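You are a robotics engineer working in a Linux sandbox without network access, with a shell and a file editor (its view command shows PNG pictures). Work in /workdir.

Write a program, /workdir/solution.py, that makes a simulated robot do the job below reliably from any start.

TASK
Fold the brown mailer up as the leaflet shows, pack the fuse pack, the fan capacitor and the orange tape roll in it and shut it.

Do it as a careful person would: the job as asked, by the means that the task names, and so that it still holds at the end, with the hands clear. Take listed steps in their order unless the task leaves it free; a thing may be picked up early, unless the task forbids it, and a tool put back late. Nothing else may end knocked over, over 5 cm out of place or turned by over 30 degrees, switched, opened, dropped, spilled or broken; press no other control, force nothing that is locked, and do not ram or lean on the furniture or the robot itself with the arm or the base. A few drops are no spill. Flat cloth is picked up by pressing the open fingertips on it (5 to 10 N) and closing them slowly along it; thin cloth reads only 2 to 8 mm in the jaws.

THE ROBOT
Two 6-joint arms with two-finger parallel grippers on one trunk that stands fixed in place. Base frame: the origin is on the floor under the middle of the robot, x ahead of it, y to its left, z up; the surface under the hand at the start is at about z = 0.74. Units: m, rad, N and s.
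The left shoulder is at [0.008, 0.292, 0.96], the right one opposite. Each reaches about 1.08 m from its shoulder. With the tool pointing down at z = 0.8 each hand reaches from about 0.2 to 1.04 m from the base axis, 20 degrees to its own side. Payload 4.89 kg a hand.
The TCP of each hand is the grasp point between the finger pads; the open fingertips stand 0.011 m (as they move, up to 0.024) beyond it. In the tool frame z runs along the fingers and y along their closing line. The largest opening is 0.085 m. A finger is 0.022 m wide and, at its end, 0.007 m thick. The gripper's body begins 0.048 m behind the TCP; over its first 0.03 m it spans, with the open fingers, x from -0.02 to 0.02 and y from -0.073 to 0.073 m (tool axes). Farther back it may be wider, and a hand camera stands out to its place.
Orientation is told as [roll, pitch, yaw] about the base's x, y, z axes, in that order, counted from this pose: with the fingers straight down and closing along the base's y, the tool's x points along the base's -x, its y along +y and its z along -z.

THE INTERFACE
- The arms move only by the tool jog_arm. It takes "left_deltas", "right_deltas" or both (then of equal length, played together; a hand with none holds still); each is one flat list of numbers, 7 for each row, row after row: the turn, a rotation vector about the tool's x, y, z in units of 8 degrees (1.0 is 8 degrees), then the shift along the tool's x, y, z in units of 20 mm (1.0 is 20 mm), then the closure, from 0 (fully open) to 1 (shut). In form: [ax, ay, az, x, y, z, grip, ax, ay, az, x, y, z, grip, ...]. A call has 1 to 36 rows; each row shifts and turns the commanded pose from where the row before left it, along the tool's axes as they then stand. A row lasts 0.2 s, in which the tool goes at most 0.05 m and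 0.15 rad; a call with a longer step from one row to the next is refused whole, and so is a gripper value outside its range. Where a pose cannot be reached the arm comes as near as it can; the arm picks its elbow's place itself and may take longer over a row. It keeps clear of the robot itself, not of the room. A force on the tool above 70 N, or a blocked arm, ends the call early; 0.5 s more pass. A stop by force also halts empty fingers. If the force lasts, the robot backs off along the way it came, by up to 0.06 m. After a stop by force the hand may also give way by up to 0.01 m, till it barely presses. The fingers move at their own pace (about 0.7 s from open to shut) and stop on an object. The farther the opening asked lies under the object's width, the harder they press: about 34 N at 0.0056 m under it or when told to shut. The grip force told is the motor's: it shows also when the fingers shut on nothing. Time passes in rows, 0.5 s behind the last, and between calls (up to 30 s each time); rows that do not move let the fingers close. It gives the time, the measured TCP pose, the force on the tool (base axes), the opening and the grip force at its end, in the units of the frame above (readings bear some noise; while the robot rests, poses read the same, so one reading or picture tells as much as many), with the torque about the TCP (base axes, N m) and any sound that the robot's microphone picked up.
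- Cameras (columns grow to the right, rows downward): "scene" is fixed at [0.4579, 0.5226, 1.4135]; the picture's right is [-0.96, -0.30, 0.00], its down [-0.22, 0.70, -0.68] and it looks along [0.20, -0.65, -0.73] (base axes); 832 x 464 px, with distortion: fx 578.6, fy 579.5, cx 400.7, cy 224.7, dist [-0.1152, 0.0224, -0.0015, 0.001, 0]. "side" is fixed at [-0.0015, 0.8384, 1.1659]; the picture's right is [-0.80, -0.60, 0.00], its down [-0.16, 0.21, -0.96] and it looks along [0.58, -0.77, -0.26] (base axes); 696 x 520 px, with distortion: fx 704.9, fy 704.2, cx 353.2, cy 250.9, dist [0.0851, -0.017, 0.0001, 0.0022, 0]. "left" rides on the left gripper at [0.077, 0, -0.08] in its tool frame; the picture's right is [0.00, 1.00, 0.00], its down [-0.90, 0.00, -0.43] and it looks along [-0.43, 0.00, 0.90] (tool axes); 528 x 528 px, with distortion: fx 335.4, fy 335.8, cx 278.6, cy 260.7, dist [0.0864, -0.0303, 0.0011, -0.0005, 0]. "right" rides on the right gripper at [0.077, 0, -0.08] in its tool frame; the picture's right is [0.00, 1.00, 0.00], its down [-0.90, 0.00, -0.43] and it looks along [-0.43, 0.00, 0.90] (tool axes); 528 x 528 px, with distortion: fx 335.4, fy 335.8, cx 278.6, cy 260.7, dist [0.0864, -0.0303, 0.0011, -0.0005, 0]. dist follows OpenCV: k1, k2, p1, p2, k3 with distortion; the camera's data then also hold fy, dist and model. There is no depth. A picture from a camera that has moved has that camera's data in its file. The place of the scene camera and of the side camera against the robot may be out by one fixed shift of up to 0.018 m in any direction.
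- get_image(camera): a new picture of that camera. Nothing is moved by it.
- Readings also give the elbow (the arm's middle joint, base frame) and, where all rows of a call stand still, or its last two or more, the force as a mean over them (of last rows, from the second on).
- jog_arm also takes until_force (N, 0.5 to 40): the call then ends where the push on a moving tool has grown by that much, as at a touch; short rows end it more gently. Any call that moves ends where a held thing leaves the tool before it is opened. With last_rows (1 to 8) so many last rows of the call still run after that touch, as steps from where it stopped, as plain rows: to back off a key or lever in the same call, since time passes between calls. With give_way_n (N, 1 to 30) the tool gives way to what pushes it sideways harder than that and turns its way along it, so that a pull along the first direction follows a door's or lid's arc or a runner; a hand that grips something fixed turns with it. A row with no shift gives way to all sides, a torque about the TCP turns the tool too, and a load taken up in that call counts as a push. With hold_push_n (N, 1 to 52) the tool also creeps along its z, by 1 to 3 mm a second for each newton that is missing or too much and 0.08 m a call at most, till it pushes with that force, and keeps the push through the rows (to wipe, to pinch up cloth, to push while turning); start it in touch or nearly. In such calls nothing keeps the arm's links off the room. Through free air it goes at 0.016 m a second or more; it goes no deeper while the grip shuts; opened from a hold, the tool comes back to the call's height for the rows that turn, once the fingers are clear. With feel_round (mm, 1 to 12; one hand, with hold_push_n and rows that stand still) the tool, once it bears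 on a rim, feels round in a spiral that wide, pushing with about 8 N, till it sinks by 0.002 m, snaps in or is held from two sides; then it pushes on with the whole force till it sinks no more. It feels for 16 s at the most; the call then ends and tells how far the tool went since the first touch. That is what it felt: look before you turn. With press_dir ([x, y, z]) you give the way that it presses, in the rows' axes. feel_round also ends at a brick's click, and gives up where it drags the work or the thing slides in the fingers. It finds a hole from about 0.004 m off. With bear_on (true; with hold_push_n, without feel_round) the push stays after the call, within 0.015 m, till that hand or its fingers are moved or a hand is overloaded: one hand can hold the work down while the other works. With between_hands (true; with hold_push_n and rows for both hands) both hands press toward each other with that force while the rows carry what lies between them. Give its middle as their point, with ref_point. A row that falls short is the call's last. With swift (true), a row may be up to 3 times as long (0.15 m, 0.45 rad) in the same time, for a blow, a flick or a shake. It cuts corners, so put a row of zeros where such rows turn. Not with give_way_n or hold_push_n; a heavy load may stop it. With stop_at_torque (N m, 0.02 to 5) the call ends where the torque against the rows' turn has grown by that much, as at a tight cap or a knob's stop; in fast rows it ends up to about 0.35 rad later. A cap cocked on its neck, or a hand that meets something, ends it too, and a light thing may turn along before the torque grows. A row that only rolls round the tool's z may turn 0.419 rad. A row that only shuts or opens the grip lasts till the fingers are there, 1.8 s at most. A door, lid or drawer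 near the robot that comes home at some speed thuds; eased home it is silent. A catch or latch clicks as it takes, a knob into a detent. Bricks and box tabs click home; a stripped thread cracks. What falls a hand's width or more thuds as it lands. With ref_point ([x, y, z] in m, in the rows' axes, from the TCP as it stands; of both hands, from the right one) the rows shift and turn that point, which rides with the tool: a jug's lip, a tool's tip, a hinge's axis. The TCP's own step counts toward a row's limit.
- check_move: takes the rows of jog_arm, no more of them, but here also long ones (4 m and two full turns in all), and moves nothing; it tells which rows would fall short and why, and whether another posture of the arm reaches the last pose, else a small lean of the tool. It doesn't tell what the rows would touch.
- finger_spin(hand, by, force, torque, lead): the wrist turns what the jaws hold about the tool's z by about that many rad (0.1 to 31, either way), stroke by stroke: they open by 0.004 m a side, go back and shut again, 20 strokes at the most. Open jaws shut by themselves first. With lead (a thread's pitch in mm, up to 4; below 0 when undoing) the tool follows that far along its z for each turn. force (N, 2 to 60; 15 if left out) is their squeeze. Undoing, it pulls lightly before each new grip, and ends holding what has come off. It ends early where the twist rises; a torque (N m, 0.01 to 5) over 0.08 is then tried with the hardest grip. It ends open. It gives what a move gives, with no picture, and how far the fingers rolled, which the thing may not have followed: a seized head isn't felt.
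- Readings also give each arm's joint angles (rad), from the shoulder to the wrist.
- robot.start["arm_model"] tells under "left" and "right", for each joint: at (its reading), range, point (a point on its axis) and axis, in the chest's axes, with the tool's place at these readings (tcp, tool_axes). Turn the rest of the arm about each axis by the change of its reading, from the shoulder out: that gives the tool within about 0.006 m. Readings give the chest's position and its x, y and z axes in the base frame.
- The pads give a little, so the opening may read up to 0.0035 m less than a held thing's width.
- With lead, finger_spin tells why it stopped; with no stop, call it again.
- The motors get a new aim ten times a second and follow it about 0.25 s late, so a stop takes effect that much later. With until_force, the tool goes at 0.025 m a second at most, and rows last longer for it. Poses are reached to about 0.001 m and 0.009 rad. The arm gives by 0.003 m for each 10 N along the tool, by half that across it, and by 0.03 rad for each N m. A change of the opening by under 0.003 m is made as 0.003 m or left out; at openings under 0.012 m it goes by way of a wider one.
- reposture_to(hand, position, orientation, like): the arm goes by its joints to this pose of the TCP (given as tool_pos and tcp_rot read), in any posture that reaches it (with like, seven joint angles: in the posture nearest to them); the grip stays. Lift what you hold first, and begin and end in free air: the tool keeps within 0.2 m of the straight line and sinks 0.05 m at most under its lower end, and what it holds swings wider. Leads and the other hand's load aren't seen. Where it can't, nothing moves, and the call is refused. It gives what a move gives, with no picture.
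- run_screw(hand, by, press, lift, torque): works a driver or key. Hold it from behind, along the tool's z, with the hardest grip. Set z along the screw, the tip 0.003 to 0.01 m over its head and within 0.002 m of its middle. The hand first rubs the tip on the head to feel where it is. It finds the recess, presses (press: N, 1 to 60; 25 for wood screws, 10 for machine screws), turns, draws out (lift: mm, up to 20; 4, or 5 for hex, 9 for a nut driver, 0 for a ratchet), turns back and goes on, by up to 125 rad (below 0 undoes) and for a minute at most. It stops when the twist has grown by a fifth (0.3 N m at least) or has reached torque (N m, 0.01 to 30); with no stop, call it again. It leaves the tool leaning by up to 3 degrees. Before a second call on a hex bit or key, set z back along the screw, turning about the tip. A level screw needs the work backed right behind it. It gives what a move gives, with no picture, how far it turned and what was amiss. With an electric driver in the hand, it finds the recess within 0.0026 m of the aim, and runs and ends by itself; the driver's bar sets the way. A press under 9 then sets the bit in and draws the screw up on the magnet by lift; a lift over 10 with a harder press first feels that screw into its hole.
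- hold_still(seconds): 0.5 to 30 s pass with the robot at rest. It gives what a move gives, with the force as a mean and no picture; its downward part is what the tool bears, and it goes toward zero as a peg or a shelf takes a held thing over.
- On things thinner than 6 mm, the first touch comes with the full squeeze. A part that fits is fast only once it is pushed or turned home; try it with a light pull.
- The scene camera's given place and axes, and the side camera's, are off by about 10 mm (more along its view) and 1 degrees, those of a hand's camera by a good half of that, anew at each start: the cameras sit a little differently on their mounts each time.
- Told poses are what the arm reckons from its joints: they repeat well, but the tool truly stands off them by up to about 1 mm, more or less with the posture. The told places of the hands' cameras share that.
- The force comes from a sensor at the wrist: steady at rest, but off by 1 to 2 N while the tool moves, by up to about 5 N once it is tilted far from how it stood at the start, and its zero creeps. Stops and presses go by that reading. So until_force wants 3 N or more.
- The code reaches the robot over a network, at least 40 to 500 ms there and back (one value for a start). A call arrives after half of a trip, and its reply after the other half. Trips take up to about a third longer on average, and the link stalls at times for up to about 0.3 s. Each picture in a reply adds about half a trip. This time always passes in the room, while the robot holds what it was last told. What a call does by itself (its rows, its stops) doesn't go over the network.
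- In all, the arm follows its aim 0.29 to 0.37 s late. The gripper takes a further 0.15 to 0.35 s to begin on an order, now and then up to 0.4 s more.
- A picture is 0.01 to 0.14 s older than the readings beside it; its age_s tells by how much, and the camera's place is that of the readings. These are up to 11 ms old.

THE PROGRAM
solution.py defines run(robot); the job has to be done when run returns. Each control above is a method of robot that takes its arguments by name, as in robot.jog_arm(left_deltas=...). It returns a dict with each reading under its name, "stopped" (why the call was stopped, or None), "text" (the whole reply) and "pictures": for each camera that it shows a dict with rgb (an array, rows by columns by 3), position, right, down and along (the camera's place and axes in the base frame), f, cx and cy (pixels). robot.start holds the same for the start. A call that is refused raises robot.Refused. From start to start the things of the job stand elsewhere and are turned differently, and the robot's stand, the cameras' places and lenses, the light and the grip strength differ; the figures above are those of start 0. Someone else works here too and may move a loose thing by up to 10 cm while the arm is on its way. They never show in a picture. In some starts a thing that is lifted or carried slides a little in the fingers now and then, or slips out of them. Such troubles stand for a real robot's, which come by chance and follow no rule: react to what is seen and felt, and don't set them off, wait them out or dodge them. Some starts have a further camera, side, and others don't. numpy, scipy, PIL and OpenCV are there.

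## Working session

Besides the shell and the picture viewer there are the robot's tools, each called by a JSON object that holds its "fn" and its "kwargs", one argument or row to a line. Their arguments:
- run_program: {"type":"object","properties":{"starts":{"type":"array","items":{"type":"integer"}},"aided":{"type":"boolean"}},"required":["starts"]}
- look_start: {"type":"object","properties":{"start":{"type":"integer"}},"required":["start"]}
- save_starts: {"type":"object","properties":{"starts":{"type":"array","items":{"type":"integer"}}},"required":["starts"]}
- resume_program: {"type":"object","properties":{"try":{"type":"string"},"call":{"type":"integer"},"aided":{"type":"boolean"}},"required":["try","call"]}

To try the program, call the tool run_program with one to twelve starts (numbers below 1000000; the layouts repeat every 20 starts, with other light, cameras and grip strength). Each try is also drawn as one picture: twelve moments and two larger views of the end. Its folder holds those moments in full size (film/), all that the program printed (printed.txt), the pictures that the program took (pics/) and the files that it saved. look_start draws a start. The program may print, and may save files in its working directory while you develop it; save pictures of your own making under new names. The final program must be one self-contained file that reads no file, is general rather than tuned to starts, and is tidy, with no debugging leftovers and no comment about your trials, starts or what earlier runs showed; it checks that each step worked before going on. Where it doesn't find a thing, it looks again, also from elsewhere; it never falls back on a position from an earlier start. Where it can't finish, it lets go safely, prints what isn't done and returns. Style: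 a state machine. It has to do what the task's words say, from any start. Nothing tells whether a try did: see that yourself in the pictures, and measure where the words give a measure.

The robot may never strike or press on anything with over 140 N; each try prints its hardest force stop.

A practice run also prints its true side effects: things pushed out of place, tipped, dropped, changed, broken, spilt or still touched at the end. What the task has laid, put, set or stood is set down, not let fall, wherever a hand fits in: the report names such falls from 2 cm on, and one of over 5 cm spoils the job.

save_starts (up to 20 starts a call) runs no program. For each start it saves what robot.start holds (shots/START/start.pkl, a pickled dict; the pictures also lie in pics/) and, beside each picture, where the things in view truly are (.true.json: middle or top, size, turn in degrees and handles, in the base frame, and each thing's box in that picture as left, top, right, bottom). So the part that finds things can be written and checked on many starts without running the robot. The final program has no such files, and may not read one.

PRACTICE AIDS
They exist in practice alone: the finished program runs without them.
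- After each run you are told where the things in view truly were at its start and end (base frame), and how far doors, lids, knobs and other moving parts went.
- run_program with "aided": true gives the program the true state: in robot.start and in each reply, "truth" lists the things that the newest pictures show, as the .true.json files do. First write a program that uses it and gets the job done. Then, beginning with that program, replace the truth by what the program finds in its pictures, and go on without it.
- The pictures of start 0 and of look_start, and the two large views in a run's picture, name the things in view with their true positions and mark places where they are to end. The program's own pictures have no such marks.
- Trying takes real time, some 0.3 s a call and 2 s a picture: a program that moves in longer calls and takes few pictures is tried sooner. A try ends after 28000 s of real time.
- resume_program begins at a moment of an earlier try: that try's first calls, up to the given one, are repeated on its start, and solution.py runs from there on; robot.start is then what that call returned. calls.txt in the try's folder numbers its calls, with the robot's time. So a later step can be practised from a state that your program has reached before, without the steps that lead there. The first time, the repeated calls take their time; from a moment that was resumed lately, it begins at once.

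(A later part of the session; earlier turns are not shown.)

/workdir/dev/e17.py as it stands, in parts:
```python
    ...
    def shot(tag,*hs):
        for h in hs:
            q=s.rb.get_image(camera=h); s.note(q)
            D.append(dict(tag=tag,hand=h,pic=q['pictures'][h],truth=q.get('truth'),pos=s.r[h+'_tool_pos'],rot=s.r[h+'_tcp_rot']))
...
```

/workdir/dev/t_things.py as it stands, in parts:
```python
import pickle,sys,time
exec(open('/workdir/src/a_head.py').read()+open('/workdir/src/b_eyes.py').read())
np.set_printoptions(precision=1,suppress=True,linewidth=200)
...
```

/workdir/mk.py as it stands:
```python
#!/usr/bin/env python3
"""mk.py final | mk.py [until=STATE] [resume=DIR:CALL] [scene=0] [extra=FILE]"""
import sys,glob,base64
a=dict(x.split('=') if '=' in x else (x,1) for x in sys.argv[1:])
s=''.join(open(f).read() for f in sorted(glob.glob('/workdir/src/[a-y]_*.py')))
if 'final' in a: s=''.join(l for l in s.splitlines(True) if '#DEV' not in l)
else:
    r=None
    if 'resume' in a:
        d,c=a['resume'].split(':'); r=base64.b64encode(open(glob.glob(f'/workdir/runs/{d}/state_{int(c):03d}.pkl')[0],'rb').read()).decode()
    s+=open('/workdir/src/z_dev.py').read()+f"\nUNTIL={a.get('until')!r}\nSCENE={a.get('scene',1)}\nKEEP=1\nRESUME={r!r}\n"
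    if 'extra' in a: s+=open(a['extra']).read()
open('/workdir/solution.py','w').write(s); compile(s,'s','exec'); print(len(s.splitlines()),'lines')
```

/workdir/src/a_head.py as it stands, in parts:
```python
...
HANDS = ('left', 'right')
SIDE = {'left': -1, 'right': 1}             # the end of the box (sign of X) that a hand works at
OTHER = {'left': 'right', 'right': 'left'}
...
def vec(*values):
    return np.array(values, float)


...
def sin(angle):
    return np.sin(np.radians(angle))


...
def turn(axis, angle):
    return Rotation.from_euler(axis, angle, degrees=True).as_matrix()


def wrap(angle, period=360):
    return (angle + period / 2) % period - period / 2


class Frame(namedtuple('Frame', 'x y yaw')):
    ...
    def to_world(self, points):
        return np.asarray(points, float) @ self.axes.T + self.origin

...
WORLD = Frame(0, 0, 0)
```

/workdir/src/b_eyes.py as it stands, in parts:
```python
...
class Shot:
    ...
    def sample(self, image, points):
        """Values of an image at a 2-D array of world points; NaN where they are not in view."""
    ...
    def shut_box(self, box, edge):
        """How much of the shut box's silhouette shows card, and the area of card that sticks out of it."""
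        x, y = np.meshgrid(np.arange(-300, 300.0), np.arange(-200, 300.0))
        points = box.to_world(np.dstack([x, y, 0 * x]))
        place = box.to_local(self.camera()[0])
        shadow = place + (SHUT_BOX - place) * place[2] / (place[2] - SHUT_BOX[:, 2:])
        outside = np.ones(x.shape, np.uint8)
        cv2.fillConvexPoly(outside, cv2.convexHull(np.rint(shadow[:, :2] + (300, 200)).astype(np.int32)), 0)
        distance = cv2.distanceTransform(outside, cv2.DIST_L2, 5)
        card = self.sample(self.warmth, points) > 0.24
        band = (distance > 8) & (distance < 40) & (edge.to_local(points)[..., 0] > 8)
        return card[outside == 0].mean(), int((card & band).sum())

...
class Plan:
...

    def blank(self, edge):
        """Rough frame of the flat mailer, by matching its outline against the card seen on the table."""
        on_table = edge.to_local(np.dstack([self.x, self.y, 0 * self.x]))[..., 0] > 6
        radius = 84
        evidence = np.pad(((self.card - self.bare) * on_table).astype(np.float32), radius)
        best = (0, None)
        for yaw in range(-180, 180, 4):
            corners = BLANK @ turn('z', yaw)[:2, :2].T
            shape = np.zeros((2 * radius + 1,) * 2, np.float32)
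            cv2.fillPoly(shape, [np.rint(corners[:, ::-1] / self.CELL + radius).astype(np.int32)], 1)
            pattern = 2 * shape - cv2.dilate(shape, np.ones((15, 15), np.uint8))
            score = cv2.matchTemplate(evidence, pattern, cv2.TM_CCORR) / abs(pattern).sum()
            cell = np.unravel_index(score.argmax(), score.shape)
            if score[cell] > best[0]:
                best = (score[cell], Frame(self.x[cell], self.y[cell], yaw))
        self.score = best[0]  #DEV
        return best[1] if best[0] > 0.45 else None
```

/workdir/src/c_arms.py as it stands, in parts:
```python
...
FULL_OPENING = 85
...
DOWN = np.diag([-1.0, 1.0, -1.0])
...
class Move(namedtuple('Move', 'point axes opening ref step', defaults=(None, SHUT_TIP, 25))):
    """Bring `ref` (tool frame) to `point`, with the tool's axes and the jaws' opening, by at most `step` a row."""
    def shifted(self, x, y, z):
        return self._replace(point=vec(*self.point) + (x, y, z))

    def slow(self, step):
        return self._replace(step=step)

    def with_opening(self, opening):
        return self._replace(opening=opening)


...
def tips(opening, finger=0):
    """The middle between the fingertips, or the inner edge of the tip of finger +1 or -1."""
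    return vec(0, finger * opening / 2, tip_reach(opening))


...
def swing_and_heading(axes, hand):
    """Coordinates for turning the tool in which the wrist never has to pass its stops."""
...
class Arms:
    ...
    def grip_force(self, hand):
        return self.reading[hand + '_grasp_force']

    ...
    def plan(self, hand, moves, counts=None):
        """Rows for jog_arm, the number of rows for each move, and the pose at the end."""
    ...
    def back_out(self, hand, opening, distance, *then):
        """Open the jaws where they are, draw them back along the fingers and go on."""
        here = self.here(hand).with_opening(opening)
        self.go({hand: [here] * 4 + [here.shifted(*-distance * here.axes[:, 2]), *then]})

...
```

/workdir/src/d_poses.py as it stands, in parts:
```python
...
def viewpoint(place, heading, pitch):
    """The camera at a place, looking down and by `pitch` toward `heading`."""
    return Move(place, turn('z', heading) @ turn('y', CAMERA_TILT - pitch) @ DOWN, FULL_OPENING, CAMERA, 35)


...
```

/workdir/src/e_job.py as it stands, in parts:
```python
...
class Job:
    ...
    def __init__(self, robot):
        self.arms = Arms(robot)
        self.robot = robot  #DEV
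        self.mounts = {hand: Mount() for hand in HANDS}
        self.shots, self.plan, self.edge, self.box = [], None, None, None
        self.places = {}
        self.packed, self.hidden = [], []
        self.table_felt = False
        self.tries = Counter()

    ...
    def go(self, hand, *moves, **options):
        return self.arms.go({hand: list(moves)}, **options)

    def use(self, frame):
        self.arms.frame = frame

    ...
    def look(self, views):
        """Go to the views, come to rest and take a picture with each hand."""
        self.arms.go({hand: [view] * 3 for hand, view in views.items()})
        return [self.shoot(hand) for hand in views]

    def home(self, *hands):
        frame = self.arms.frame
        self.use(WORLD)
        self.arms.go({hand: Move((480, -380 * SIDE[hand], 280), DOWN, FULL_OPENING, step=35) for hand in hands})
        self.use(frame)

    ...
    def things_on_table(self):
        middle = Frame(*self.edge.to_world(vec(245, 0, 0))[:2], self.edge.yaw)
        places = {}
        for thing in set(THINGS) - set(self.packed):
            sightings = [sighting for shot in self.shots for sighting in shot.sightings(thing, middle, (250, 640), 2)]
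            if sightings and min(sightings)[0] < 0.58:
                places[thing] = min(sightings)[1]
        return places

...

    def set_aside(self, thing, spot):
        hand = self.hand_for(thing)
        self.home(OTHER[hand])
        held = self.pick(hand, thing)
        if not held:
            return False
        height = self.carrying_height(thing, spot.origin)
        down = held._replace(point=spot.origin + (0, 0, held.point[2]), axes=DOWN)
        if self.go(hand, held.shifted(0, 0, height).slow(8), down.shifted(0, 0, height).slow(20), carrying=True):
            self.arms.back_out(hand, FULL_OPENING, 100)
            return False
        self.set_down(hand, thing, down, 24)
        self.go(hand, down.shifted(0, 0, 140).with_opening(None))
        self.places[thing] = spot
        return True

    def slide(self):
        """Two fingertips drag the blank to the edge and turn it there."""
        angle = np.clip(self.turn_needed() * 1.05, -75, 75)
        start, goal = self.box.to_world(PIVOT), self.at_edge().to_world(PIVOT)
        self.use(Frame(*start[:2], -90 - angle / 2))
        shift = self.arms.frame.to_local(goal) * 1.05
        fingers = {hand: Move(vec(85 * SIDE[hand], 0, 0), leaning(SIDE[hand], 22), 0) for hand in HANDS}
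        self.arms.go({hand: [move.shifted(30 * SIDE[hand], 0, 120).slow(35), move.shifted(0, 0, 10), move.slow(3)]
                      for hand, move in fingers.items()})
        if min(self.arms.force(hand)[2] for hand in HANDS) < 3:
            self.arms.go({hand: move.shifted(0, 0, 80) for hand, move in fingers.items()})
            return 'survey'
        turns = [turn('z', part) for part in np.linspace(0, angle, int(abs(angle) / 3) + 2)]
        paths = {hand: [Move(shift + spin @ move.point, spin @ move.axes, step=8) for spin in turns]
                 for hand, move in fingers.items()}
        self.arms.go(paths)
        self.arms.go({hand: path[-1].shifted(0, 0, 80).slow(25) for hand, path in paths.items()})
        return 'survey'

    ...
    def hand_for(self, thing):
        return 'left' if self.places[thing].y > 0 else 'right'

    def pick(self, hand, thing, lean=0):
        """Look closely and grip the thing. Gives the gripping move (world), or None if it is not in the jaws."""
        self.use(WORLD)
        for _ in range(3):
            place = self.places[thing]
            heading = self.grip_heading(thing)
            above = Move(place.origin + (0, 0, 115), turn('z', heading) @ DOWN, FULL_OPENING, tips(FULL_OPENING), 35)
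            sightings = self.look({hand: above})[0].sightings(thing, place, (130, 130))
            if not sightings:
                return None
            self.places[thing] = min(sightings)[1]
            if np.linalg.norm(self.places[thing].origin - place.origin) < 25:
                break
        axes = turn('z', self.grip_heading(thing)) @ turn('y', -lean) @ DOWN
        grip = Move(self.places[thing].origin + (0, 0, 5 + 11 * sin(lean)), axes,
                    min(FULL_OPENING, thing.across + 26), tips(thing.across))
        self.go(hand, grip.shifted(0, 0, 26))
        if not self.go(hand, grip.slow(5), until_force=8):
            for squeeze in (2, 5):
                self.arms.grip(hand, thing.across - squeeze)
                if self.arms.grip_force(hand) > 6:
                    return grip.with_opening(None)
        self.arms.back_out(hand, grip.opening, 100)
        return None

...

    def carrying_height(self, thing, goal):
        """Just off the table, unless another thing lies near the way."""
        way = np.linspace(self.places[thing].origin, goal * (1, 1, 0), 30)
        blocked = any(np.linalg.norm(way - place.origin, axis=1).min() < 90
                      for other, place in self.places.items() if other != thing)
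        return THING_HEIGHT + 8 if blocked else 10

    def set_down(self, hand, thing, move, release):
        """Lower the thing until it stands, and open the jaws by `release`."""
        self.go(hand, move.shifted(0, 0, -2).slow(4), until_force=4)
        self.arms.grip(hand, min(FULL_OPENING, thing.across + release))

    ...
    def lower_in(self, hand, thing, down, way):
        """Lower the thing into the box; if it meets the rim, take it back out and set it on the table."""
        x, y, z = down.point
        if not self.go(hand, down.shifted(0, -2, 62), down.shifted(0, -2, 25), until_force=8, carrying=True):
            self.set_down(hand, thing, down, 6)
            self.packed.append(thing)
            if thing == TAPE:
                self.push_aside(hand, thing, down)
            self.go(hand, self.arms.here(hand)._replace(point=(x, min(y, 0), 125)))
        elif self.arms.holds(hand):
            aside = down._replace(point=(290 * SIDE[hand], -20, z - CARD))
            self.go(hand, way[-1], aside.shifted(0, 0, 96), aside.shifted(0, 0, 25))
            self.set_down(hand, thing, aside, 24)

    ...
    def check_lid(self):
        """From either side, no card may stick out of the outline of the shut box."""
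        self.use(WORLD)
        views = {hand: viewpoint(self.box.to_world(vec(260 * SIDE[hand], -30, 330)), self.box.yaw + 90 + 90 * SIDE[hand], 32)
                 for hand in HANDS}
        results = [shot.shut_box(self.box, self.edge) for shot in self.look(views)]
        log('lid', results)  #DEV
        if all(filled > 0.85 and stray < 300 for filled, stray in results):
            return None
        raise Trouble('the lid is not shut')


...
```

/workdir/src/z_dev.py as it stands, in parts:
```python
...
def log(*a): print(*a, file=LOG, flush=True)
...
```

View /workdir/v.png

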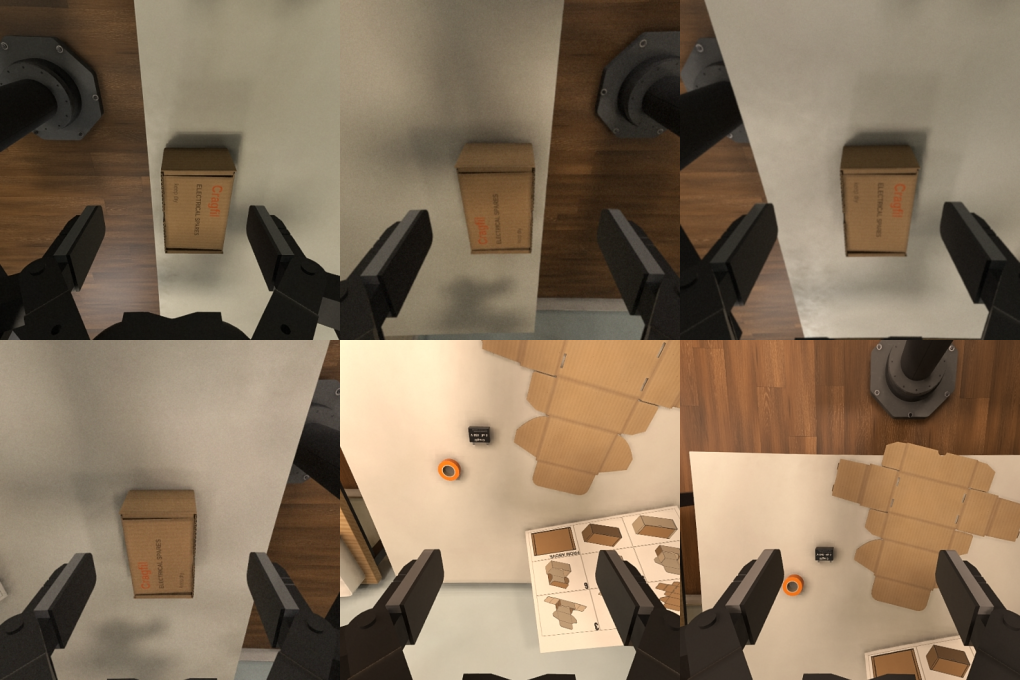

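```bash
cd /workdir; grep -E '^3[1-4] ' runs/045_start17/log.txt | cut -c1-150; python3 - <<'E'
def sub(s,a,b):
    assert s.count(a)==1,(s.count(a),a); return s.replace(a,b)
def between(s,a,b,new):
    i=s.index(a); j=s.index(b,i); return s[:i]+new+s[j:]
p='src/b_eyes.py'; s=open(p).read()
s=sub(s,"""        card = self.sample(self.warmth, points) > 0.24
""","""        warmth = self.sample(self.warmth, points)
        card = warmth > 0.24
""")
s=sub(s,"return card[outside == 0].mean(), int((card & band).sum())","return card[(outside == 0) & np.isfinite(warmth)].mean(), int((card & band).sum())")
s=sub(s,"    def blank(self, edge):",'''    def sides(self, edge):
        """The y of the table's right and left edge."""
        bare = self.bare[(self.x[:, 0] > edge.x + 20) & (self.x[:, 0] < edge.x + 300)].mean(axis=0) > 0.6
        wide = np.convolve(bare, np.ones(9), 'same') > 8
        return (self.y[0, wide].min() - 16, self.y[0, wide].max() + 16) if wide.any() else (0, 0)

    def blank(self, edge):''')
open(p,'w').write(s)
p='src/e_job.py'; s=open(p).read()
s=sub(s,"""        places = {}
        for thing in set""","""        (right, left), places = self.plan.sides(self.edge), {}
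        log('sides', right, left)  #DEV
        for thing in set""")
s=sub(s,"for sighting in shot.sightings(thing, middle, (250, 640), 2)]","for sighting in shot.sightings(thing, middle, (250, 640), 2)\n                         if right + 15 < sighting[1].y < left - 15]")
s=between(s,"    def set_aside(self","    def slide(self)",'''    def set_aside(self, thing, spot):
        hand = self.hand_for(thing)
        self.home(OTHER[hand])
        narrow = thing.across > FULL_OPENING - 26
        held = self.pick(hand, thing, narrow=narrow)
        if not held:
            return False
        height = self.carrying_height(thing, spot.origin)
        heading = np.copysign(90, swing_and_heading(held.axes, hand)[2]) if narrow else 0
        down = held._replace(point=spot.origin + (0, 0, held.point[2]), axes=turn('z', heading) @ DOWN)
        if self.go(hand, held.shifted(0, 0, height).slow(8), down.shifted(0, 0, height).slow(20), carrying=True):
            self.arms.back_out(hand, FULL_OPENING, 100)
            return False
        self.set_down(hand, down, 24)
        self.go(hand, down.shifted(0, 0, 140))
        self.places[thing] = spot
        return True

''')
s=between(s,"    def pick(self","    def carrying_height",'''    def pick(self, hand, thing, lean=0, narrow=False):
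        """Look closely and grip the thing. Gives the gripping move (world), or None if it is not in the jaws."""
        self.use(WORLD)
        width = thing.along if narrow else thing.across
        for _ in range(3):
            place = self.places[thing]
            axes = turn('z', self.grip_heading(thing, narrow)) @ DOWN
            above = Move(place.origin + (0, 0, 115), axes, FULL_OPENING, tips(FULL_OPENING), 35)
            sightings = self.look({hand: above})[0].sightings(thing, place, (130, 130))
            if not sightings:
                return None
            self.places[thing] = min(sightings)[1]
            if np.linalg.norm(self.places[thing].origin - place.origin) < 25:
                break
        axes = turn('z', self.grip_heading(thing, narrow)) @ turn('y', -lean) @ DOWN
        grip = Move(self.places[thing].origin + (0, 0, 5 + 11 * sin(lean)), axes,
                    min(FULL_OPENING, width + 30), tips(width))
        self.go(hand, grip.shifted(0, 0, 26))
        if not self.go(hand, grip.slow(5), until_force=8):
            for squeeze in (2, 5):
                self.arms.grip(hand, width - squeeze)
                if self.arms.grip_force(hand) > 6:
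                    return grip.with_opening(None)
        self.arms.back_out(hand, grip.opening, 100)
        return None

    def grip_heading(self, thing, narrow):
        """Square to the thing; for a round one, with the fingers away from its nearest neighbour."""
        place = self.places[thing]
        if thing.across != thing.along:
            return wrap(place.yaw + 90 * narrow, 180)
        offsets = [other.origin - place.origin for name, other in self.places.items() if name != thing]
        nearest = min(offsets, key=np.linalg.norm, default=vec(999, 0, 0))
        return wrap(np.degrees(np.arctan2(nearest[1], nearest[0])), 180) if np.linalg.norm(nearest) < 110 else 0

''')
s=sub(s,"def set_down(self, hand, thing, move, release):","def set_down(self, hand, move, release):")
s=sub(s,"min(FULL_OPENING, thing.across + release)","min(FULL_OPENING, self.arms.width(hand) + release)")
s=sub(s,"self.set_down(hand, thing, down, 6)","self.set_down(hand, down, 7)")
s=sub(s,"self.set_down(hand, thing, aside, 24)","self.set_down(hand, aside, 24)")
s=sub(s,"""        views = {hand: viewpoint(self.box.to_world(vec(260 * SIDE[hand], -30, 330)), self.box.yaw + 90 + 90 * SIDE[hand], 32)
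                 for hand in HANDS}""","""        views = {hand: viewpoint(self.box.to_world(vec(260 * SIDE[hand], -10, 300)),
                                 self.box.yaw + 90 + 90 * SIDE[hand], 48) for hand in HANDS}""")
s=sub(s,"filled > 0.85","filled > 0.8")
open(p,'w').write(s)
E
./mk.py
```

```text
31 pick:969 l[705 280 31]e[0 0 0]w85.3/0 F[0 0 0][-1 0 0]  |[3 -3 2] y0 t0 
32 pick:970 l[705 281 10]e[0 0 5]w85.3/0 F[1 0 2][-1 0 1]  |[3 -3 2] y0 t0 stopped in row 6 (left hand): TOUCH
33 pick:975 l[706 281 104]e[0 1 0]w85.3/0 F[0 0 0][0 0 0]  |[3 -3 2] y0 t0 
34 scan:792 l[559 273 559]e[-1 3 -1]w85.3/0 r[560 -269 559]e[0 1 -1]w85.3/0 F[1 0 0][0 0 -1]  |[3 -3 2] y0 t0 
1430 lines
```

{"fn": "run_program", "kwargs": {
  "starts": [37,26,39,36,22,29],
  "aided": true
}}

```text
start 37: the program ran to its end; ended at 796 s after 357 calls; force stops 0; side effects: none; picture: runs/046_start37/film.png
truly, at the start (base frame, m): brown mailer middle [0.615, -0.096, 0.741], turned -104.0 degrees; fuse pack middle [0.694, 0.281, 0.749], turned 144.0 degrees; brown mailer inside top [0.619, -0.097, 0.743], turned -104.0 degrees; fan capacitor middle [0.779, -0.33, 0.749], turned -91.0 degrees; orange tape roll middle [0.846, -0.447, 0.749], turned -113.0 degrees; brown mailer right inner wall middle [0.565, -0.299, 0.741], turned to 0.0 degrees (shut 90.0, open 0.0); brown mailer right wall top middle [0.575, -0.261, 0.741], turned to 0.0 degrees (shut 90.0, open 0.0); brown mailer right outer wall middle [0.584, -0.222, 0.741], turned to -0.0 degrees (shut 90.0, open 0.0); brown mailer right front ear middle [0.501, -0.186, 0.741], turned to -0.0 degrees (shut 90.0, open 0.0); brown mailer left front ear middle [0.555, 0.036, 0.741], turned to -0.0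 degrees (shut 90.0, open 0.0); brown mailer left inner wall middle [0.664, 0.107, 0.741], turned to 0.0 degrees (shut 90.0, open 0.0); brown mailer left wall top middle [0.655, 0.069, 0.741], turned to 0.0 degrees (shut 90.0, open 0.0); brown mailer right back ear middle [0.674, -0.228, 0.741], turned to 0.0 degrees (shut 90.0, open 0.0); brown mailer left outer wall middle [0.645, 0.03, 0.741], turned to -0.0 degrees (shut 90.0, open 0.0); brown mailer front wall middle [0.527, -0.075, 0.741], turned to -0.0 degrees (shut 90.0, open 0.0); brown mailer right lid wing middle [0.763, -0.244, 0.741], turned to 0.0 degrees (shut 90.0, open 0.0)
truly, at the end (base frame, m): brown mailer middle [0.596, -0.001, 0.741], turned -89.0 degrees; fuse pack middle [0.625, 0.007, 0.752], turned 91.0 degrees; brown mailer inside top [0.6, -0.001, 0.743], turned -89.0 degrees; fan capacitor middle [0.576, 0.017, 0.752], turned -89.0 degrees; orange tape roll middle [0.576, -0.048, 0.752], turned -75.0 degrees; brown mailer right wall top middle [0.597, -0.092, 0.814], turned to 90.5 degrees (shut 90.0, open 0.0); brown mailer left wall top middle [0.595, 0.089, 0.814], turned to 92.6 degrees (shut 90.0, open 0.0); brown mailer right lid wing middle [0.599, -0.082, 0.785], turned to 93.5 degrees (shut 90.0, open 0.0); brown mailer right outer wall middle [0.597, -0.095, 0.778], turned to 89.6 degrees (shut 90.0, open 0.0); brown mailer left lid wing middle [0.597, 0.079, 0.785], turned to 93.6 degrees (shut 90.0, open 0.0); brown mailer right inner wall middle [0.597, -0.088, 0.779], turned to 89.0 degrees (shut 90.0, open 0.0); brown mailer right front ear middle [0.566, -0.092, 0.777], turned to 89.5 degrees (shut 90.0, open 0.0); brown mailer left outer wall middle [0.595, 0.092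, 0.778], turned to 89.6 degrees (shut 90.0, open 0.0); brown mailer left inner wall middle [0.595, 0.085, 0.778], turned to 86.8 degrees (shut 90.0, open 0.0); brown mailer left front ear middle [0.564, 0.088, 0.777], turned to 89.5 degrees (shut 90.0, open 0.0); brown mailer right back ear middle [0.626, -0.091, 0.776], turned to 89.5 degrees (shut 90.0, open 0.0)
truly, parts that move: brown mailer right inner wall turns from 90 (shut) to 0 (open) degrees: 0 at the start, 0 to 119.5 on the way, 89 at the end; brown mailer right wall top turns from 90 (shut) to 0 (open) degrees: 0 at the start, 0 to 94.1 on the way, 90.5 at the end; brown mailer right outer wall turns from 90 (shut) to 0 (open) degrees: -0 at the start, -0.9 to 90.5 on the way, 89.6 at the end; brown mailer right front ear turns from 90 (shut) to 0 (open) degrees: -0 at the start, -0 to 168.7 on the way, 89.5 at the end; brown mailer left front ear turns from 90 (shut) to 0 (open) degrees: -0 at the start, -0 to 169.3 on the way, 89.5 at the end; brown mailer left inner wall turns from 90 (shut) to 0 (open) degrees: 0 at the start, 0 to 109.4 on the way, 86.8 at the end; brown mailer left wall top turns from 90 (shut) to 0 (open) degrees: 0 at the start, 0 to 99.1 on the way, 92.6 at the end; brown mailer right back ear turns from 90 (shut) to 0 (open) degrees: 0 at the start, -28 to 154.7 on the way, 89.5 at the end
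The mailer is folded, packed and shut.

start 26: the program ran to its end; ended at 1026 s after 421 calls; force stops 0; side effects: none; picture: runs/046_start26/film.png
truly, at the start (base frame, m): brown mailer middle [0.635, -0.009, 0.741], turned -72.0 degrees; fuse pack middle [0.781, 0.279, 0.749], turned -42.0 degrees; brown mailer inside top [0.638, -0.008, 0.743], turned -72.0 degrees; fan capacitor middle [0.832, -0.19, 0.749], turned -21.0 degrees; orange tape roll middle [0.762, -0.342, 0.749], turned 136.0 degrees; brown mailer left back ear middle [0.683, 0.127, 0.741], turned to 0.0 degrees (shut 90.0, open 0.0); brown mailer left wall top middle [0.581, 0.152, 0.741], turned to 0.0 degrees (shut 90.0, open 0.0); brown mailer left outer wall middle [0.593, 0.114, 0.741], turned to -0.0 degrees (shut 90.0, open 0.0); brown mailer left inner wall middle [0.568, 0.189, 0.741], turned to 0.0 degrees (shut 90.0, open 0.0); brown mailer left lid wing middle [0.77, 0.151, 0.741], turned to 0.0 degrees (shut 90.0, open 0.0); brown mailer right front ear middle [0.586, -0.146, 0.741], turned to -0.0 degrees (shut 90.0, open 0.0); brown mailer right inner wall middle [0.701, -0.208, 0.741], turned to 0.0 degrees (shut 90.0, open 0.0); brown mailer back wall middle [0.721, 0.019, 0.741], turned to -0.0 degrees (shut 90.0, open 0.0); brown mailer right wall top middle [0.688, -0.17, 0.741], turned to 0.0 degrees (shut 90.0, open 0.0); brown mailer left front ear middle [0.514, 0.071, 0.741], turned to -0.0 degrees (shut 90.0, open 0.0); brown mailer right outer wall middle [0.676, -0.133, 0.741], turned to -0.0 degrees (shut 90.0, open 0.0)
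truly, at the end (base frame, m): brown mailer middle [0.569, -0.15, 0.741], turned -88.0 degrees; fuse pack middle [0.598, -0.141, 0.752], turned -88.0 degrees; brown mailer inside top [0.573, -0.15, 0.743], turned -88.0 degrees; fan capacitor middle [0.549, -0.131, 0.752], turned -87.0 degrees; orange tape roll middle [0.548, -0.197, 0.752], turned 136.0 degrees; brown mailer right wall top middle [0.572, -0.24, 0.814], turned to 90.5 degrees (shut 90.0, open 0.0); brown mailer left wall top middle [0.566, -0.06, 0.814], turned to 92.5 degrees (shut 90.0, open 0.0); brown mailer right lid wing middle [0.574, -0.231, 0.785], turned to 92.1 degrees (shut 90.0, open 0.0); brown mailer right outer wall middle [0.572, -0.244, 0.778], turned to 89.6 degrees (shut 90.0, open 0.0); brown mailer left lid wing middle [0.568, -0.069, 0.785], turned to 92.2 degrees (shut 90.0, open 0.0); brown mailer right inner wall middle [0.572, -0.237, 0.779], turned to 88.9 degrees (shut 90.0, open 0.0); brown mailer right front ear middle [0.542, -0.241, 0.777], turned to 89.6 degrees (shut 90.0, open 0.0); brown mailer left outer wall middle [0.565, -0.057, 0.778], turned to 89.6 degrees (shut 90.0, open 0.0); brown mailer right back ear middle [0.602, -0.239, 0.776], turned to 89.5 degrees (shut 90.0, open 0.0); brown mailer left inner wall middle [0.566, -0.064, 0.778], turned to 86.9 degrees (shut 90.0, open 0.0); brown mailer left front ear middle [0.535, -0.061, 0.777], turned to 89.5 degrees (shut 90.0, open 0.0)
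truly, parts that move: brown mailer left back ear turns from 90 (shut) to 0 (open) degrees: 0 at the start, -19.6 to 167.4 on the way, 89.5 at the end; brown mailer left wall top turns from 90 (shut) to 0 (open) degrees: 0 at the start, 0 to 99.2 on the way, 92.5 at the end; brown mailer left outer wall turns from 90 (shut) to 0 (open) degrees: -0 at the start, -2.6 to 90.5 on the way, 89.6 at the end; brown mailer left inner wall turns from 90 (shut) to 0 (open) degrees: 0 at the start, 0 to 108.9 on the way, 86.9 at the end; brown mailer left lid wing turns from 90 (shut) to 0 (open) degrees: 0 at the start, -0.2 to 161.2 on the way, 92.2 at the end; brown mailer right front ear turns from 90 (shut) to 0 (open) degrees: -0 at the start, -0 to 172 on the way, 89.6 at the end; brown mailer right inner wall turns from 90 (shut) to 0 (open) degrees: 0 at the start, 0 to 109.9 on the way, 88.9 at the end; brown mailer back wall turns from 90 (shut) to 0 (open) degrees: -0 at the start, -0 to 152.4 on the way, 91 at the end
The mailer is folded, packed and shut.

start 39: the program ran to its end; ended at 765 s after 328 calls; force stops 0; side effects: none; picture: runs/046_start39/film.png
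truly, at the start (base frame, m): brown mailer middle [0.59, -0.047, 0.741], turned -69.0 degrees; fuse pack middle [0.602, 0.261, 0.749], turned -51.0 degrees; brown mailer inside top [0.594, -0.045, 0.743], turned -69.0 degrees; fan capacitor middle [0.543, -0.411, 0.749], turned -92.0 degrees; orange tape roll middle [0.731, -0.399, 0.749], turned -160.0 degrees; brown mailer left back ear middle [0.634, 0.091, 0.741], turned to 0.0 degrees (shut 90.0, open 0.0); brown mailer left lid wing middle [0.72, 0.118, 0.741], turned to 0.0 degrees (shut 90.0, open 0.0); brown mailer left inner wall middle [0.517, 0.149, 0.741], turned to 0.0 degrees (shut 90.0, open 0.0); brown mailer left wall top middle [0.531, 0.112, 0.741], turned to 0.0 degrees (shut 90.0, open 0.0); brown mailer right inner wall middle [0.664, -0.242, 0.741], turned to 0.0 degrees (shut 90.0, open 0.0); brown mailer left outer wall middle [0.545, 0.075, 0.741], turned to -0.0 degrees (shut 90.0, open 0.0); brown mailer right wall top middle [0.65, -0.206, 0.741], turned to 0.0 degrees (shut 90.0, open 0.0); brown mailer back wall middle [0.675, -0.015, 0.741], turned to -0.0 degrees (shut 90.0, open 0.0); brown mailer lid middle [0.758, 0.016, 0.741], turned to -0.0 degrees (shut 90.0, open 0.0); brown mailer right outer wall middle [0.636, -0.168, 0.741], turned to -0.0 degrees (shut 90.0, open 0.0); brown mailer left front ear middle [0.467, 0.029, 0.741], turned to -0.0 degrees (shut 90.0, open 0.0)
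truly, at the end (base frame, m): brown mailer middle [0.561, 0.0, 0.741], turned -90.0 degrees; fuse pack middle [0.587, 0.008, 0.752], turned -90.0 degrees; brown mailer inside top [0.565, 0.0, 0.743], turned -90.0 degrees; fan capacitor middle [0.54, 0.02, 0.752], turned -90.0 degrees; orange tape roll middle [0.54, -0.045, 0.752], turned -166.0 degrees; brown mailer right wall top middle [0.562, -0.09, 0.814], turned to 91.1 degrees (shut 90.0, open 0.0); brown mailer left wall top middle [0.56, 0.091, 0.814], turned to 92.4 degrees (shut 90.0, open 0.0); brown mailer right lid wing middle [0.564, -0.08, 0.785], turned to 94.0 degrees (shut 90.0, open 0.0); brown mailer left lid wing middle [0.563, 0.08, 0.785], turned to 94.2 degrees (shut 90.0, open 0.0); brown mailer left outer wall middle [0.56, 0.094, 0.778], turned to 89.6 degrees (shut 90.0, open 0.0); brown mailer right outer wall middle [0.562, -0.093, 0.778], turned to 89.6 degrees (shut 90.0, open 0.0); brown mailer right inner wall middle [0.562, -0.086, 0.778], turned to 88.3 degrees (shut 90.0, open 0.0); brown mailer left inner wall middle [0.561, 0.087, 0.778], turned to 87.1 degrees (shut 90.0, open 0.0); brown mailer right front ear middle [0.531, -0.09, 0.777], turned to 89.5 degrees (shut 90.0, open 0.0); brown mailer left front ear middle [0.53, 0.09, 0.777], turned to 89.5 degrees (shut 90.0, open 0.0); brown mailer left back ear middle [0.59, 0.091, 0.776], turned to 89.5 degrees (shut 90.0, open 0.0)
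truly, parts that move: brown mailer left back ear turns from 90 (shut) to 0 (open) degrees: 0 at the start, -11.7 to 168.7 on the way, 89.5 at the end; brown mailer left lid wing turns from 90 (shut) to 0 (open) degrees: 0 at the start, 0 to 165.8 on the way, 94.2 at the end; brown mailer left inner wall turns from 90 (shut) to 0 (open) degrees: 0 at the start, 0 to 109.3 on the way, 87.1 at the end; brown mailer left wall top turns from 90 (shut) to 0 (open) degrees: 0 at the start, 0 to 98.9 on the way, 92.4 at the end; brown mailer right inner wall turns from 90 (shut) to 0 (open) degrees: 0 at the start, 0 to 112 on the way, 88.3 at the end; brown mailer left outer wall turns from 90 (shut) to 0 (open) degrees: -0 at the start, -2.5 to 90.5 on the way, 89.6 at the end; brown mailer right wall top turns from 90 (shut) to 0 (open) degrees: 0 at the start, 0 to 94.4 on the way, 91.1 at the end; brown mailer back wall turns from 90 (shut) to 0 (open) degrees: -0 at the start, -0 to 148.6 on the way, 91 at the end
The mailer is folded, packed and shut.

start 36: the program ran to its end; ended at 847 s after 404 calls; force stops 0; side effects: none; picture: runs/046_start36/film.png
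truly, at the start (base frame, m): brown mailer middle [0.709, 0.093, 0.741], turned -180.0 degrees; fuse pack middle [0.683, 0.311, 0.749], turned -17.0 degrees; brown mailer inside top [0.709, 0.089, 0.743], turned -180.0 degrees; fan capacitor middle [0.896, -0.429, 0.749], turned -145.0 degrees; orange tape roll middle [0.64, -0.308, 0.749], turned -117.0 degrees; brown mailer right front ear middle [0.595, 0.181, 0.741], turned to -0.0 degrees (shut 90.0, open 0.0); brown mailer front wall middle [0.709, 0.183, 0.741], turned to -0.0 degrees (shut 90.0, open 0.0); brown mailer right lid wing middle [0.601, -0.087, 0.741], turned to 0.0 degrees (shut 90.0, open 0.0); brown mailer tuck flap middle [0.711, -0.172, 0.741], turned to -0.0 degrees (shut 90.0, open 0.0); brown mailer right outer wall middle [0.579, 0.092, 0.741], turned to -0.0 degrees (shut 90.0, open 0.0); brown mailer left front ear middle [0.823, 0.182, 0.741], turned to -0.0 degrees (shut 90.0, open 0.0); brown mailer right wall top middle [0.539, 0.092, 0.741], turned to 0.0 degrees (shut 90.0, open 0.0); brown mailer lid middle [0.71, -0.087, 0.741], turned to -0.0 degrees (shut 90.0, open 0.0); brown mailer right back ear middle [0.596, 0.003, 0.741], turned to 0.0 degrees (shut 90.0, open 0.0); brown mailer right inner wall middle [0.5, 0.091, 0.741], turned to 0.0 degrees (shut 90.0, open 0.0); brown mailer left outer wall middle [0.839, 0.093, 0.741], turned to -0.0 degrees (shut 90.0, open 0.0)
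truly, at the end (base frame, m): brown mailer middle [0.588, 0.0, 0.741], turned -90.0 degrees; fuse pack middle [0.615, 0.008, 0.752], turned -89.0 degrees; brown mailer inside top [0.592, 0.0, 0.743], turned -90.0 degrees; fan capacitor middle [0.57, 0.019, 0.752], turned -90.0 degrees; orange tape roll middle [0.57, -0.046, 0.752], turned -106.0 degrees; brown mailer right wall top middle [0.588, -0.09, 0.815], turned to 89.8 degrees (shut 90.0, open 0.0); brown mailer left wall top middle [0.588, 0.09, 0.814], turned to 92.2 degrees (shut 90.0, open 0.0); brown mailer left lid wing middle [0.59, 0.08, 0.785], turned to 93.7 degrees (shut 90.0, open 0.0); brown mailer right lid wing middle [0.59, -0.08, 0.785], turned to 93.9 degrees (shut 90.0, open 0.0); brown mailer left outer wall middle [0.587, 0.094, 0.778], turned to 89.6 degrees (shut 90.0, open 0.0); brown mailer right outer wall middle [0.588, -0.093, 0.778], turned to 89.6 degrees (shut 90.0, open 0.0); brown mailer right inner wall middle [0.588, -0.086, 0.779], turned to 89.6 degrees (shut 90.0, open 0.0); brown mailer left inner wall middle [0.588, 0.086, 0.778], turned to 87.2 degrees (shut 90.0, open 0.0); brown mailer left front ear middle [0.557, 0.09, 0.777], turned to 89.5 degrees (shut 90.0, open 0.0); brown mailer right front ear middle [0.558, -0.09, 0.777], turned to 89.5 degrees (shut 90.0, open 0.0); brown mailer left back ear middle [0.617, 0.09, 0.776], turned to 89.5 degrees (shut 90.0, open 0.0)
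truly, parts that move: brown mailer right front ear turns from 90 (shut) to 0 (open) degrees: -0 at the start, -0 to 170.5 on the way, 89.5 at the end; brown mailer front wall turns from 90 (shut) to 0 (open) degrees: -0 at the start, -0 to 117.1 on the way, 89.3 at the end; brown mailer right lid wing turns from 90 (shut) to 0 (open) degrees: 0 at the start, 0 to 165.7 on the way, 93.9 at the end; brown mailer tuck flap turns from 90 (shut) to 0 (open) degrees: -0 at the start, -0.5 to 116.9 on the way, 88.2 at the end; brown mailer right outer wall turns from 90 (shut) to 0 (open) degrees: -0 at the start, -0.8 to 90.6 on the way, 89.6 at the end; brown mailer left front ear turns from 90 (shut) to 0 (open) degrees: -0 at the start, -0 to 168 on the way, 89.5 at the end; brown mailer right wall top turns from 90 (shut) to 0 (open) degrees: 0 at the start, 0 to 94.2 on the way, 89.8 at the end; brown mailer lid turns from 90 (shut) to 0 (open) degrees: -0 at the start, -25.9 to 91.5 on the way, 91.5 at the end
The mailer is folded, packed and shut.

start 22: the program ran to its end; ended at 798 s after 345 calls; force stops 0; side effects: none; picture: runs/046_start22/film.png
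truly, at the start (base frame, m): brown mailer middle [0.622, -0.076, 0.741], turned -67.0 degrees; fuse pack middle [0.741, 0.404, 0.749], turned -167.0 degrees; brown mailer inside top [0.626, -0.075, 0.743], turned -67.0 degrees; fan capacitor middle [0.609, -0.319, 0.749], turned 147.0 degrees; orange tape roll middle [0.833, -0.351, 0.749], turned -52.0 degrees; brown mailer left inner wall middle [0.541, 0.116, 0.741], turned to 0.0 degrees (shut 90.0, open 0.0); brown mailer left wall top middle [0.556, 0.08, 0.741], turned to 0.0 degrees (shut 90.0, open 0.0); brown mailer right inner wall middle [0.704, -0.269, 0.741], turned to 0.0 degrees (shut 90.0, open 0.0); brown mailer left outer wall middle [0.572, 0.043, 0.741], turned to -0.0 degrees (shut 90.0, open 0.0); brown mailer right front ear middle [0.585, -0.216, 0.741], turned to -0.0 degrees (shut 90.0, open 0.0); brown mailer right wall top middle [0.689, -0.233, 0.741], turned to 0.0 degrees (shut 90.0, open 0.0); brown mailer left back ear middle [0.66, 0.063, 0.741], turned to 0.0 degrees (shut 90.0, open 0.0); brown mailer left front ear middle [0.496, -0.006, 0.741], turned to -0.0 degrees (shut 90.0, open 0.0); brown mailer right outer wall middle [0.673, -0.196, 0.741], turned to -0.0 degrees (shut 90.0, open 0.0); brown mailer left lid wing middle [0.745, 0.094, 0.741], turned to 0.0 degrees (shut 90.0, open 0.0); brown mailer back wall middle [0.706, -0.041, 0.741], turned to -0.0 degrees (shut 90.0, open 0.0)
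truly, at the end (base frame, m): brown mailer middle [0.568, -0.001, 0.741], turned -90.0 degrees; fuse pack middle [0.597, 0.007, 0.752], turned -90.0 degrees; brown mailer inside top [0.572, -0.001, 0.743], turned -90.0 degrees; fan capacitor middle [0.559, 0.018, 0.758], turned 90.0 degrees; orange tape roll middle [0.549, -0.045, 0.752], turned -46.0 degrees; brown mailer right wall top middle [0.568, -0.091, 0.814], turned to 90.8 degrees (shut 90.0, open 0.0); brown mailer left wall top middle [0.568, 0.09, 0.814], turned to 92.3 degrees (shut 90.0, open 0.0); brown mailer right lid wing middle [0.57, -0.081, 0.785], turned to 93.9 degrees (shut 90.0, open 0.0); brown mailer left lid wing middle [0.57, 0.079, 0.785], turned to 94.2 degrees (shut 90.0, open 0.0); brown mailer right outer wall middle [0.568, -0.094, 0.778], turned to 89.6 degrees (shut 90.0, open 0.0); brown mailer left outer wall middle [0.568, 0.093, 0.778], turned to 89.6 degrees (shut 90.0, open 0.0); brown mailer right inner wall middle [0.568, -0.087, 0.778], turned to 88.6 degrees (shut 90.0, open 0.0); brown mailer left inner wall middle [0.568, 0.086, 0.778], turned to 87.1 degrees (shut 90.0, open 0.0); brown mailer right front ear middle [0.538, -0.091, 0.777], turned to 89.5 degrees (shut 90.0, open 0.0); brown mailer left front ear middle [0.537, 0.089, 0.777], turned to 89.5 degrees (shut 90.0, open 0.0); brown mailer right back ear middle [0.598, -0.091, 0.776], turned to 89.5 degrees (shut 90.0, open 0.0)
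truly, parts that move: brown mailer left inner wall turns from 90 (shut) to 0 (open) degrees: 0 at the start, 0 to 109.6 on the way, 87.1 at the end; brown mailer left wall top turns from 90 (shut) to 0 (open) degrees: 0 at the start, 0 to 99.1 on the way, 92.3 at the end; brown mailer right inner wall turns from 90 (shut) to 0 (open) degrees: 0 at the start, 0 to 115.5 on the way, 88.6 at the end; brown mailer left outer wall turns from 90 (shut) to 0 (open) degrees: -0 at the start, -2.7 to 90.5 on the way, 89.6 at the end; brown mailer right front ear turns from 90 (shut) to 0 (open) degrees: -0 at the start, -0 to 170.4 on the way, 89.5 at the end; brown mailer right wall top turns from 90 (shut) to 0 (open) degrees: 0 at the start, 0 to 94.3 on the way, 90.8 at the end; brown mailer left back ear turns from 90 (shut) to 0 (open) degrees: 0 at the start, -12.2 to 167.2 on the way, 89.5 at the end; brown mailer left front ear turns from 90 (shut) to 0 (open) degrees: -0 at the start, -0 to 170.2 on the way, 89.5 at the end
The mailer is folded, packed and shut.

start 29: the program ran to its end; ended at 694 s after 324 calls; force stops 0; side effects: none; picture: runs/046_start29/film.png
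truly, at the start (base frame, m): brown mailer middle [0.584, 0.033, 0.741], turned -26.0 degrees; fuse pack middle [0.667, 0.463, 0.749], turned 42.0 degrees; brown mailer inside top [0.585, 0.037, 0.743], turned -26.0 degrees; fan capacitor middle [0.827, -0.185, 0.749], turned -125.0 degrees; orange tape roll middle [0.588, -0.248, 0.749], turned 116.0 degrees; brown mailer front wall middle [0.543, -0.048, 0.741], turned to -0.0 degrees (shut 90.0, open 0.0); brown mailer right front ear middle [0.646, -0.097, 0.741], turned to -0.0 degrees (shut 90.0, open 0.0); brown mailer tuck flap middle [0.702, 0.27, 0.741], turned to -0.0 degrees (shut 90.0, open 0.0); brown mailer left lid wing middle [0.566, 0.242, 0.741], turned to 0.0 degrees (shut 90.0, open 0.0); brown mailer left front ear middle [0.442, 0.004, 0.741], turned to -0.0 degrees (shut 90.0, open 0.0); brown mailer lid middle [0.664, 0.194, 0.741], turned to -0.0 degrees (shut 90.0, open 0.0); brown mailer right outer wall middle [0.7, -0.025, 0.741], turned to -0.0 degrees (shut 90.0, open 0.0); brown mailer right wall top middle [0.736, -0.043, 0.741], turned to 0.0 degrees (shut 90.0, open 0.0); brown mailer left back ear middle [0.521, 0.164, 0.741], turned to 0.0 degrees (shut 90.0, open 0.0); brown mailer right inner wall middle [0.771, -0.06, 0.741], turned to 0.0 degrees (shut 90.0, open 0.0); brown mailer left outer wall middle [0.467, 0.091, 0.741], turned to -0.0 degrees (shut 90.0, open 0.0)
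truly, at the end (base frame, m): brown mailer middle [0.56, 0.0, 0.741], turned -89.0 degrees; fuse pack middle [0.587, 0.008, 0.752], turned 91.0 degrees; brown mailer inside top [0.564, 0.0, 0.743], turned -89.0 degrees; fan capacitor middle [0.542, 0.018, 0.752], turned -90.0 degrees; orange tape roll middle [0.541, -0.047, 0.752], turned 109.0 degrees; brown mailer left wall top middle [0.559, 0.09, 0.814], turned to 93.0 degrees (shut 90.0, open 0.0); brown mailer right wall top middle [0.561, -0.09, 0.815], turned to 76.7 degrees (shut 90.0, open 0.0); brown mailer left lid wing middle [0.561, 0.081, 0.786], turned to 92.6 degrees (shut 90.0, open 0.0); brown mailer right lid wing middle [0.563, -0.081, 0.786], turned to 92.5 degrees (shut 90.0, open 0.0); brown mailer left outer wall middle [0.559, 0.094, 0.778], turned to 89.7 degrees (shut 90.0, open 0.0); brown mailer right outer wall middle [0.561, -0.093, 0.778], turned to 89.8 degrees (shut 90.0, open 0.0); brown mailer right inner wall middle [0.561, -0.086, 0.78], turned to 102.6 degrees (shut 90.0, open 0.0); brown mailer left inner wall middle [0.559, 0.087, 0.778], turned to 86.5 degrees (shut 90.0, open 0.0); brown mailer left front ear middle [0.529, 0.09, 0.777], turned to 89.9 degrees (shut 90.0, open 0.0); brown mailer right front ear middle [0.531, -0.09, 0.777], turned to 89.5 degrees (shut 90.0, open 0.0); brown mailer left back ear middle [0.589, 0.09, 0.776], turned to 90.0 degrees (shut 90.0, open 0.0)
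truly, parts that move: brown mailer front wall turns from 90 (shut) to 0 (open) degrees: -0 at the start, -13.3 to 115.2 on the way, 89.3 at the end; brown mailer right front ear turns from 90 (shut) to 0 (open) degrees: -0 at the start, -0 to 169.2 on the way, 89.5 at the end; brown mailer tuck flap turns from 90 (shut) to 0 (open) degrees: -0 at the start, -0 to 115.2 on the way, 88.6 at the end; brown mailer left lid wing turns from 90 (shut) to 0 (open) degrees: 0 at the start, 0 to 163.5 on the way, 92.6 at the end; brown mailer left front ear turns from 90 (shut) to 0 (open) degrees: -0 at the start, -0 to 166.5 on the way, 89.9 at the end; brown mailer lid turns from 90 (shut) to 0 (open) degrees: -0 at the start, -26.7 to 91.1 on the way, 91.1 at the end; brown mailer right outer wall turns from 90 (shut) to 0 (open) degrees: -0 at the start, -1.2 to 90.6 on the way, 89.8 at the end; brown mailer right wall top turns from 90 (shut) to 0 (open) degrees: 0 at the start, 0 to 82 on the way, 76.7 at the end
The mailer is folded, packed and shut.
```

```bash
cd /workdir; grep -h -E '^(lid|flaps)' runs/046*/log.txt | sed 's/np.float64//g' | cut -c1-70 | paste - - ; for d in runs/046*; do echo $d $(grep -o '^== [a-z_]*' $d/log.txt | cut -c4- | uniq -c | awk '{printf "%s%s ", ($1>1?$1"x":""), substr($2,1,7)}') rolls $(grep -c 'roll_side.*w22' $d/log.txt); done; python3 - <<'E'
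import re
L=open('/workdir/runs/046_start26/log.txt').read().splitlines(); last=None; on=False
for i,l in enumerate(L):
    on|='check_place' in l
    m=re.search(r'\|\[(-?\d+) (-?\d+)',l)
    if m and on and l[0].isdigit():
        p=int(m[1]),int(m[2])
        if last and abs(p[0]-last[0])+abs(p[1]-last[1])>14: print(re.sub(r' [lr][fb]e90','',L[i-1])[:170]); print(re.sub(r' [lr][fb]e90','',l)[:210]); print()
        last=p
E
```

```text
flaps 45 [-0.0, 1.3, 0.0] 0.05323408233724081	lid [((0.9299343544857768), 0), ((0.9102965792523284), 0)]
flaps 44 [-0.3, 1.6, 0.0] 0.12565609671531774	lid [((0.8952318026649048), 0), ((0.9080467257252041), 0)]
flaps 45 [0.8, -1.2, 0.0] -0.06247351452844896	lid [((0.9222676797194623), 0), ((0.9284114385125585), 0)]
flaps 44 [0.3, -0.1, 0.0] 0.058814481833508125	lid [((0.9248853707068085), 0), ((0.9106944822246866), 0)]
flaps 46 [0.9, 0.9, 0.0] 0.13698002880744298	lid [((0.9039256638676954), 0), ((0.9040621369249968), 0)]
flaps 44 [0.7, 0.6, 0.0] -0.17175468891696255	lid [((0.9180824859470725), 0), ((0.9304727766347806), 0)]
runs/046_start22 survey feel_ta survey clear survey slide survey slide survey measure raise_w check_p crease_ right_e right_s left_ea left_si 6xpack wings tuck shut check_l end rolls 1
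runs/046_start26 survey feel_ta survey clear survey slide survey slide survey measure raise_w check_p crease_ right_e right_s left_ea left_si 8xpack wings tuck shut check_l end rolls 2
runs/046_start29 survey feel_ta survey clear survey slide survey slide survey slide survey measure raise_w check_p crease_ right_e right_s left_ea left_si 4xpack wings tuck shut check_l end rolls 0
runs/046_start36 survey feel_ta survey clear survey slide survey slide survey slide survey measure raise_w check_p crease_ right_e right_s left_ea left_si 4xpack wings tuck shut check_l end rolls 6
runs/046_start37 survey feel_ta survey clear survey slide survey slide survey measure raise_w check_p crease_ right_e right_s left_ea left_si 4xpack wings tuck shut check_l end rolls 4
runs/046_start39 survey feel_ta survey clear survey clear survey slide survey slide survey measure raise_w check_p crease_ right_e right_s left_ea left_si 4xpack wings tuck shut check_l end rolls 0
255 put_in:1249 l[766 200 18]e[0 0 0]w69.2/12 F[0 0 -1][0 0 0] F90 B89 L-10 lo90 lt93 li86 |[2 -2 1] y-0 t0 
256 put_in:1254 l[-7 0 104]e[0 0 0]w69.2/11 F[0 0 -1][0 0 0] F90 B90 L-10 lo90 lt93 li86 rt92 |[148 -31 9] y8 t5 

268 look_into_box:1196 r[479 -381 279]e[-1 -1 -1]w85.1/0 F[0 0 0][0 1 0] F90 B90 L-10 lt93 ro90 rt92 ri88 |[153 -22 1] y2 t0 
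269 look_into_box:1194 l[494 118 398]e[-1 0 -2]w85.1/0 F[-1 0 0][0 0 0] lo90 lt93 li86 ro90 rt92 |[81 95 1] y24 t0 

272 look_into_box:1196 l[480 380 281]e[0 0 1]w85.1/0 F[0 0 0][0 0 0] F90 B90 L-10 lt93 ro90 rt92 ri88 |[81 95 1] y24 t0 
273 look_into_box:1194 r[549 -296 471]e[0 0 1]w85.1/0 F[0 0 0][0 0 -1] F90 B90 L-10 ro90 rt92 ri88 |[5 1 1] y-1 t0 
```

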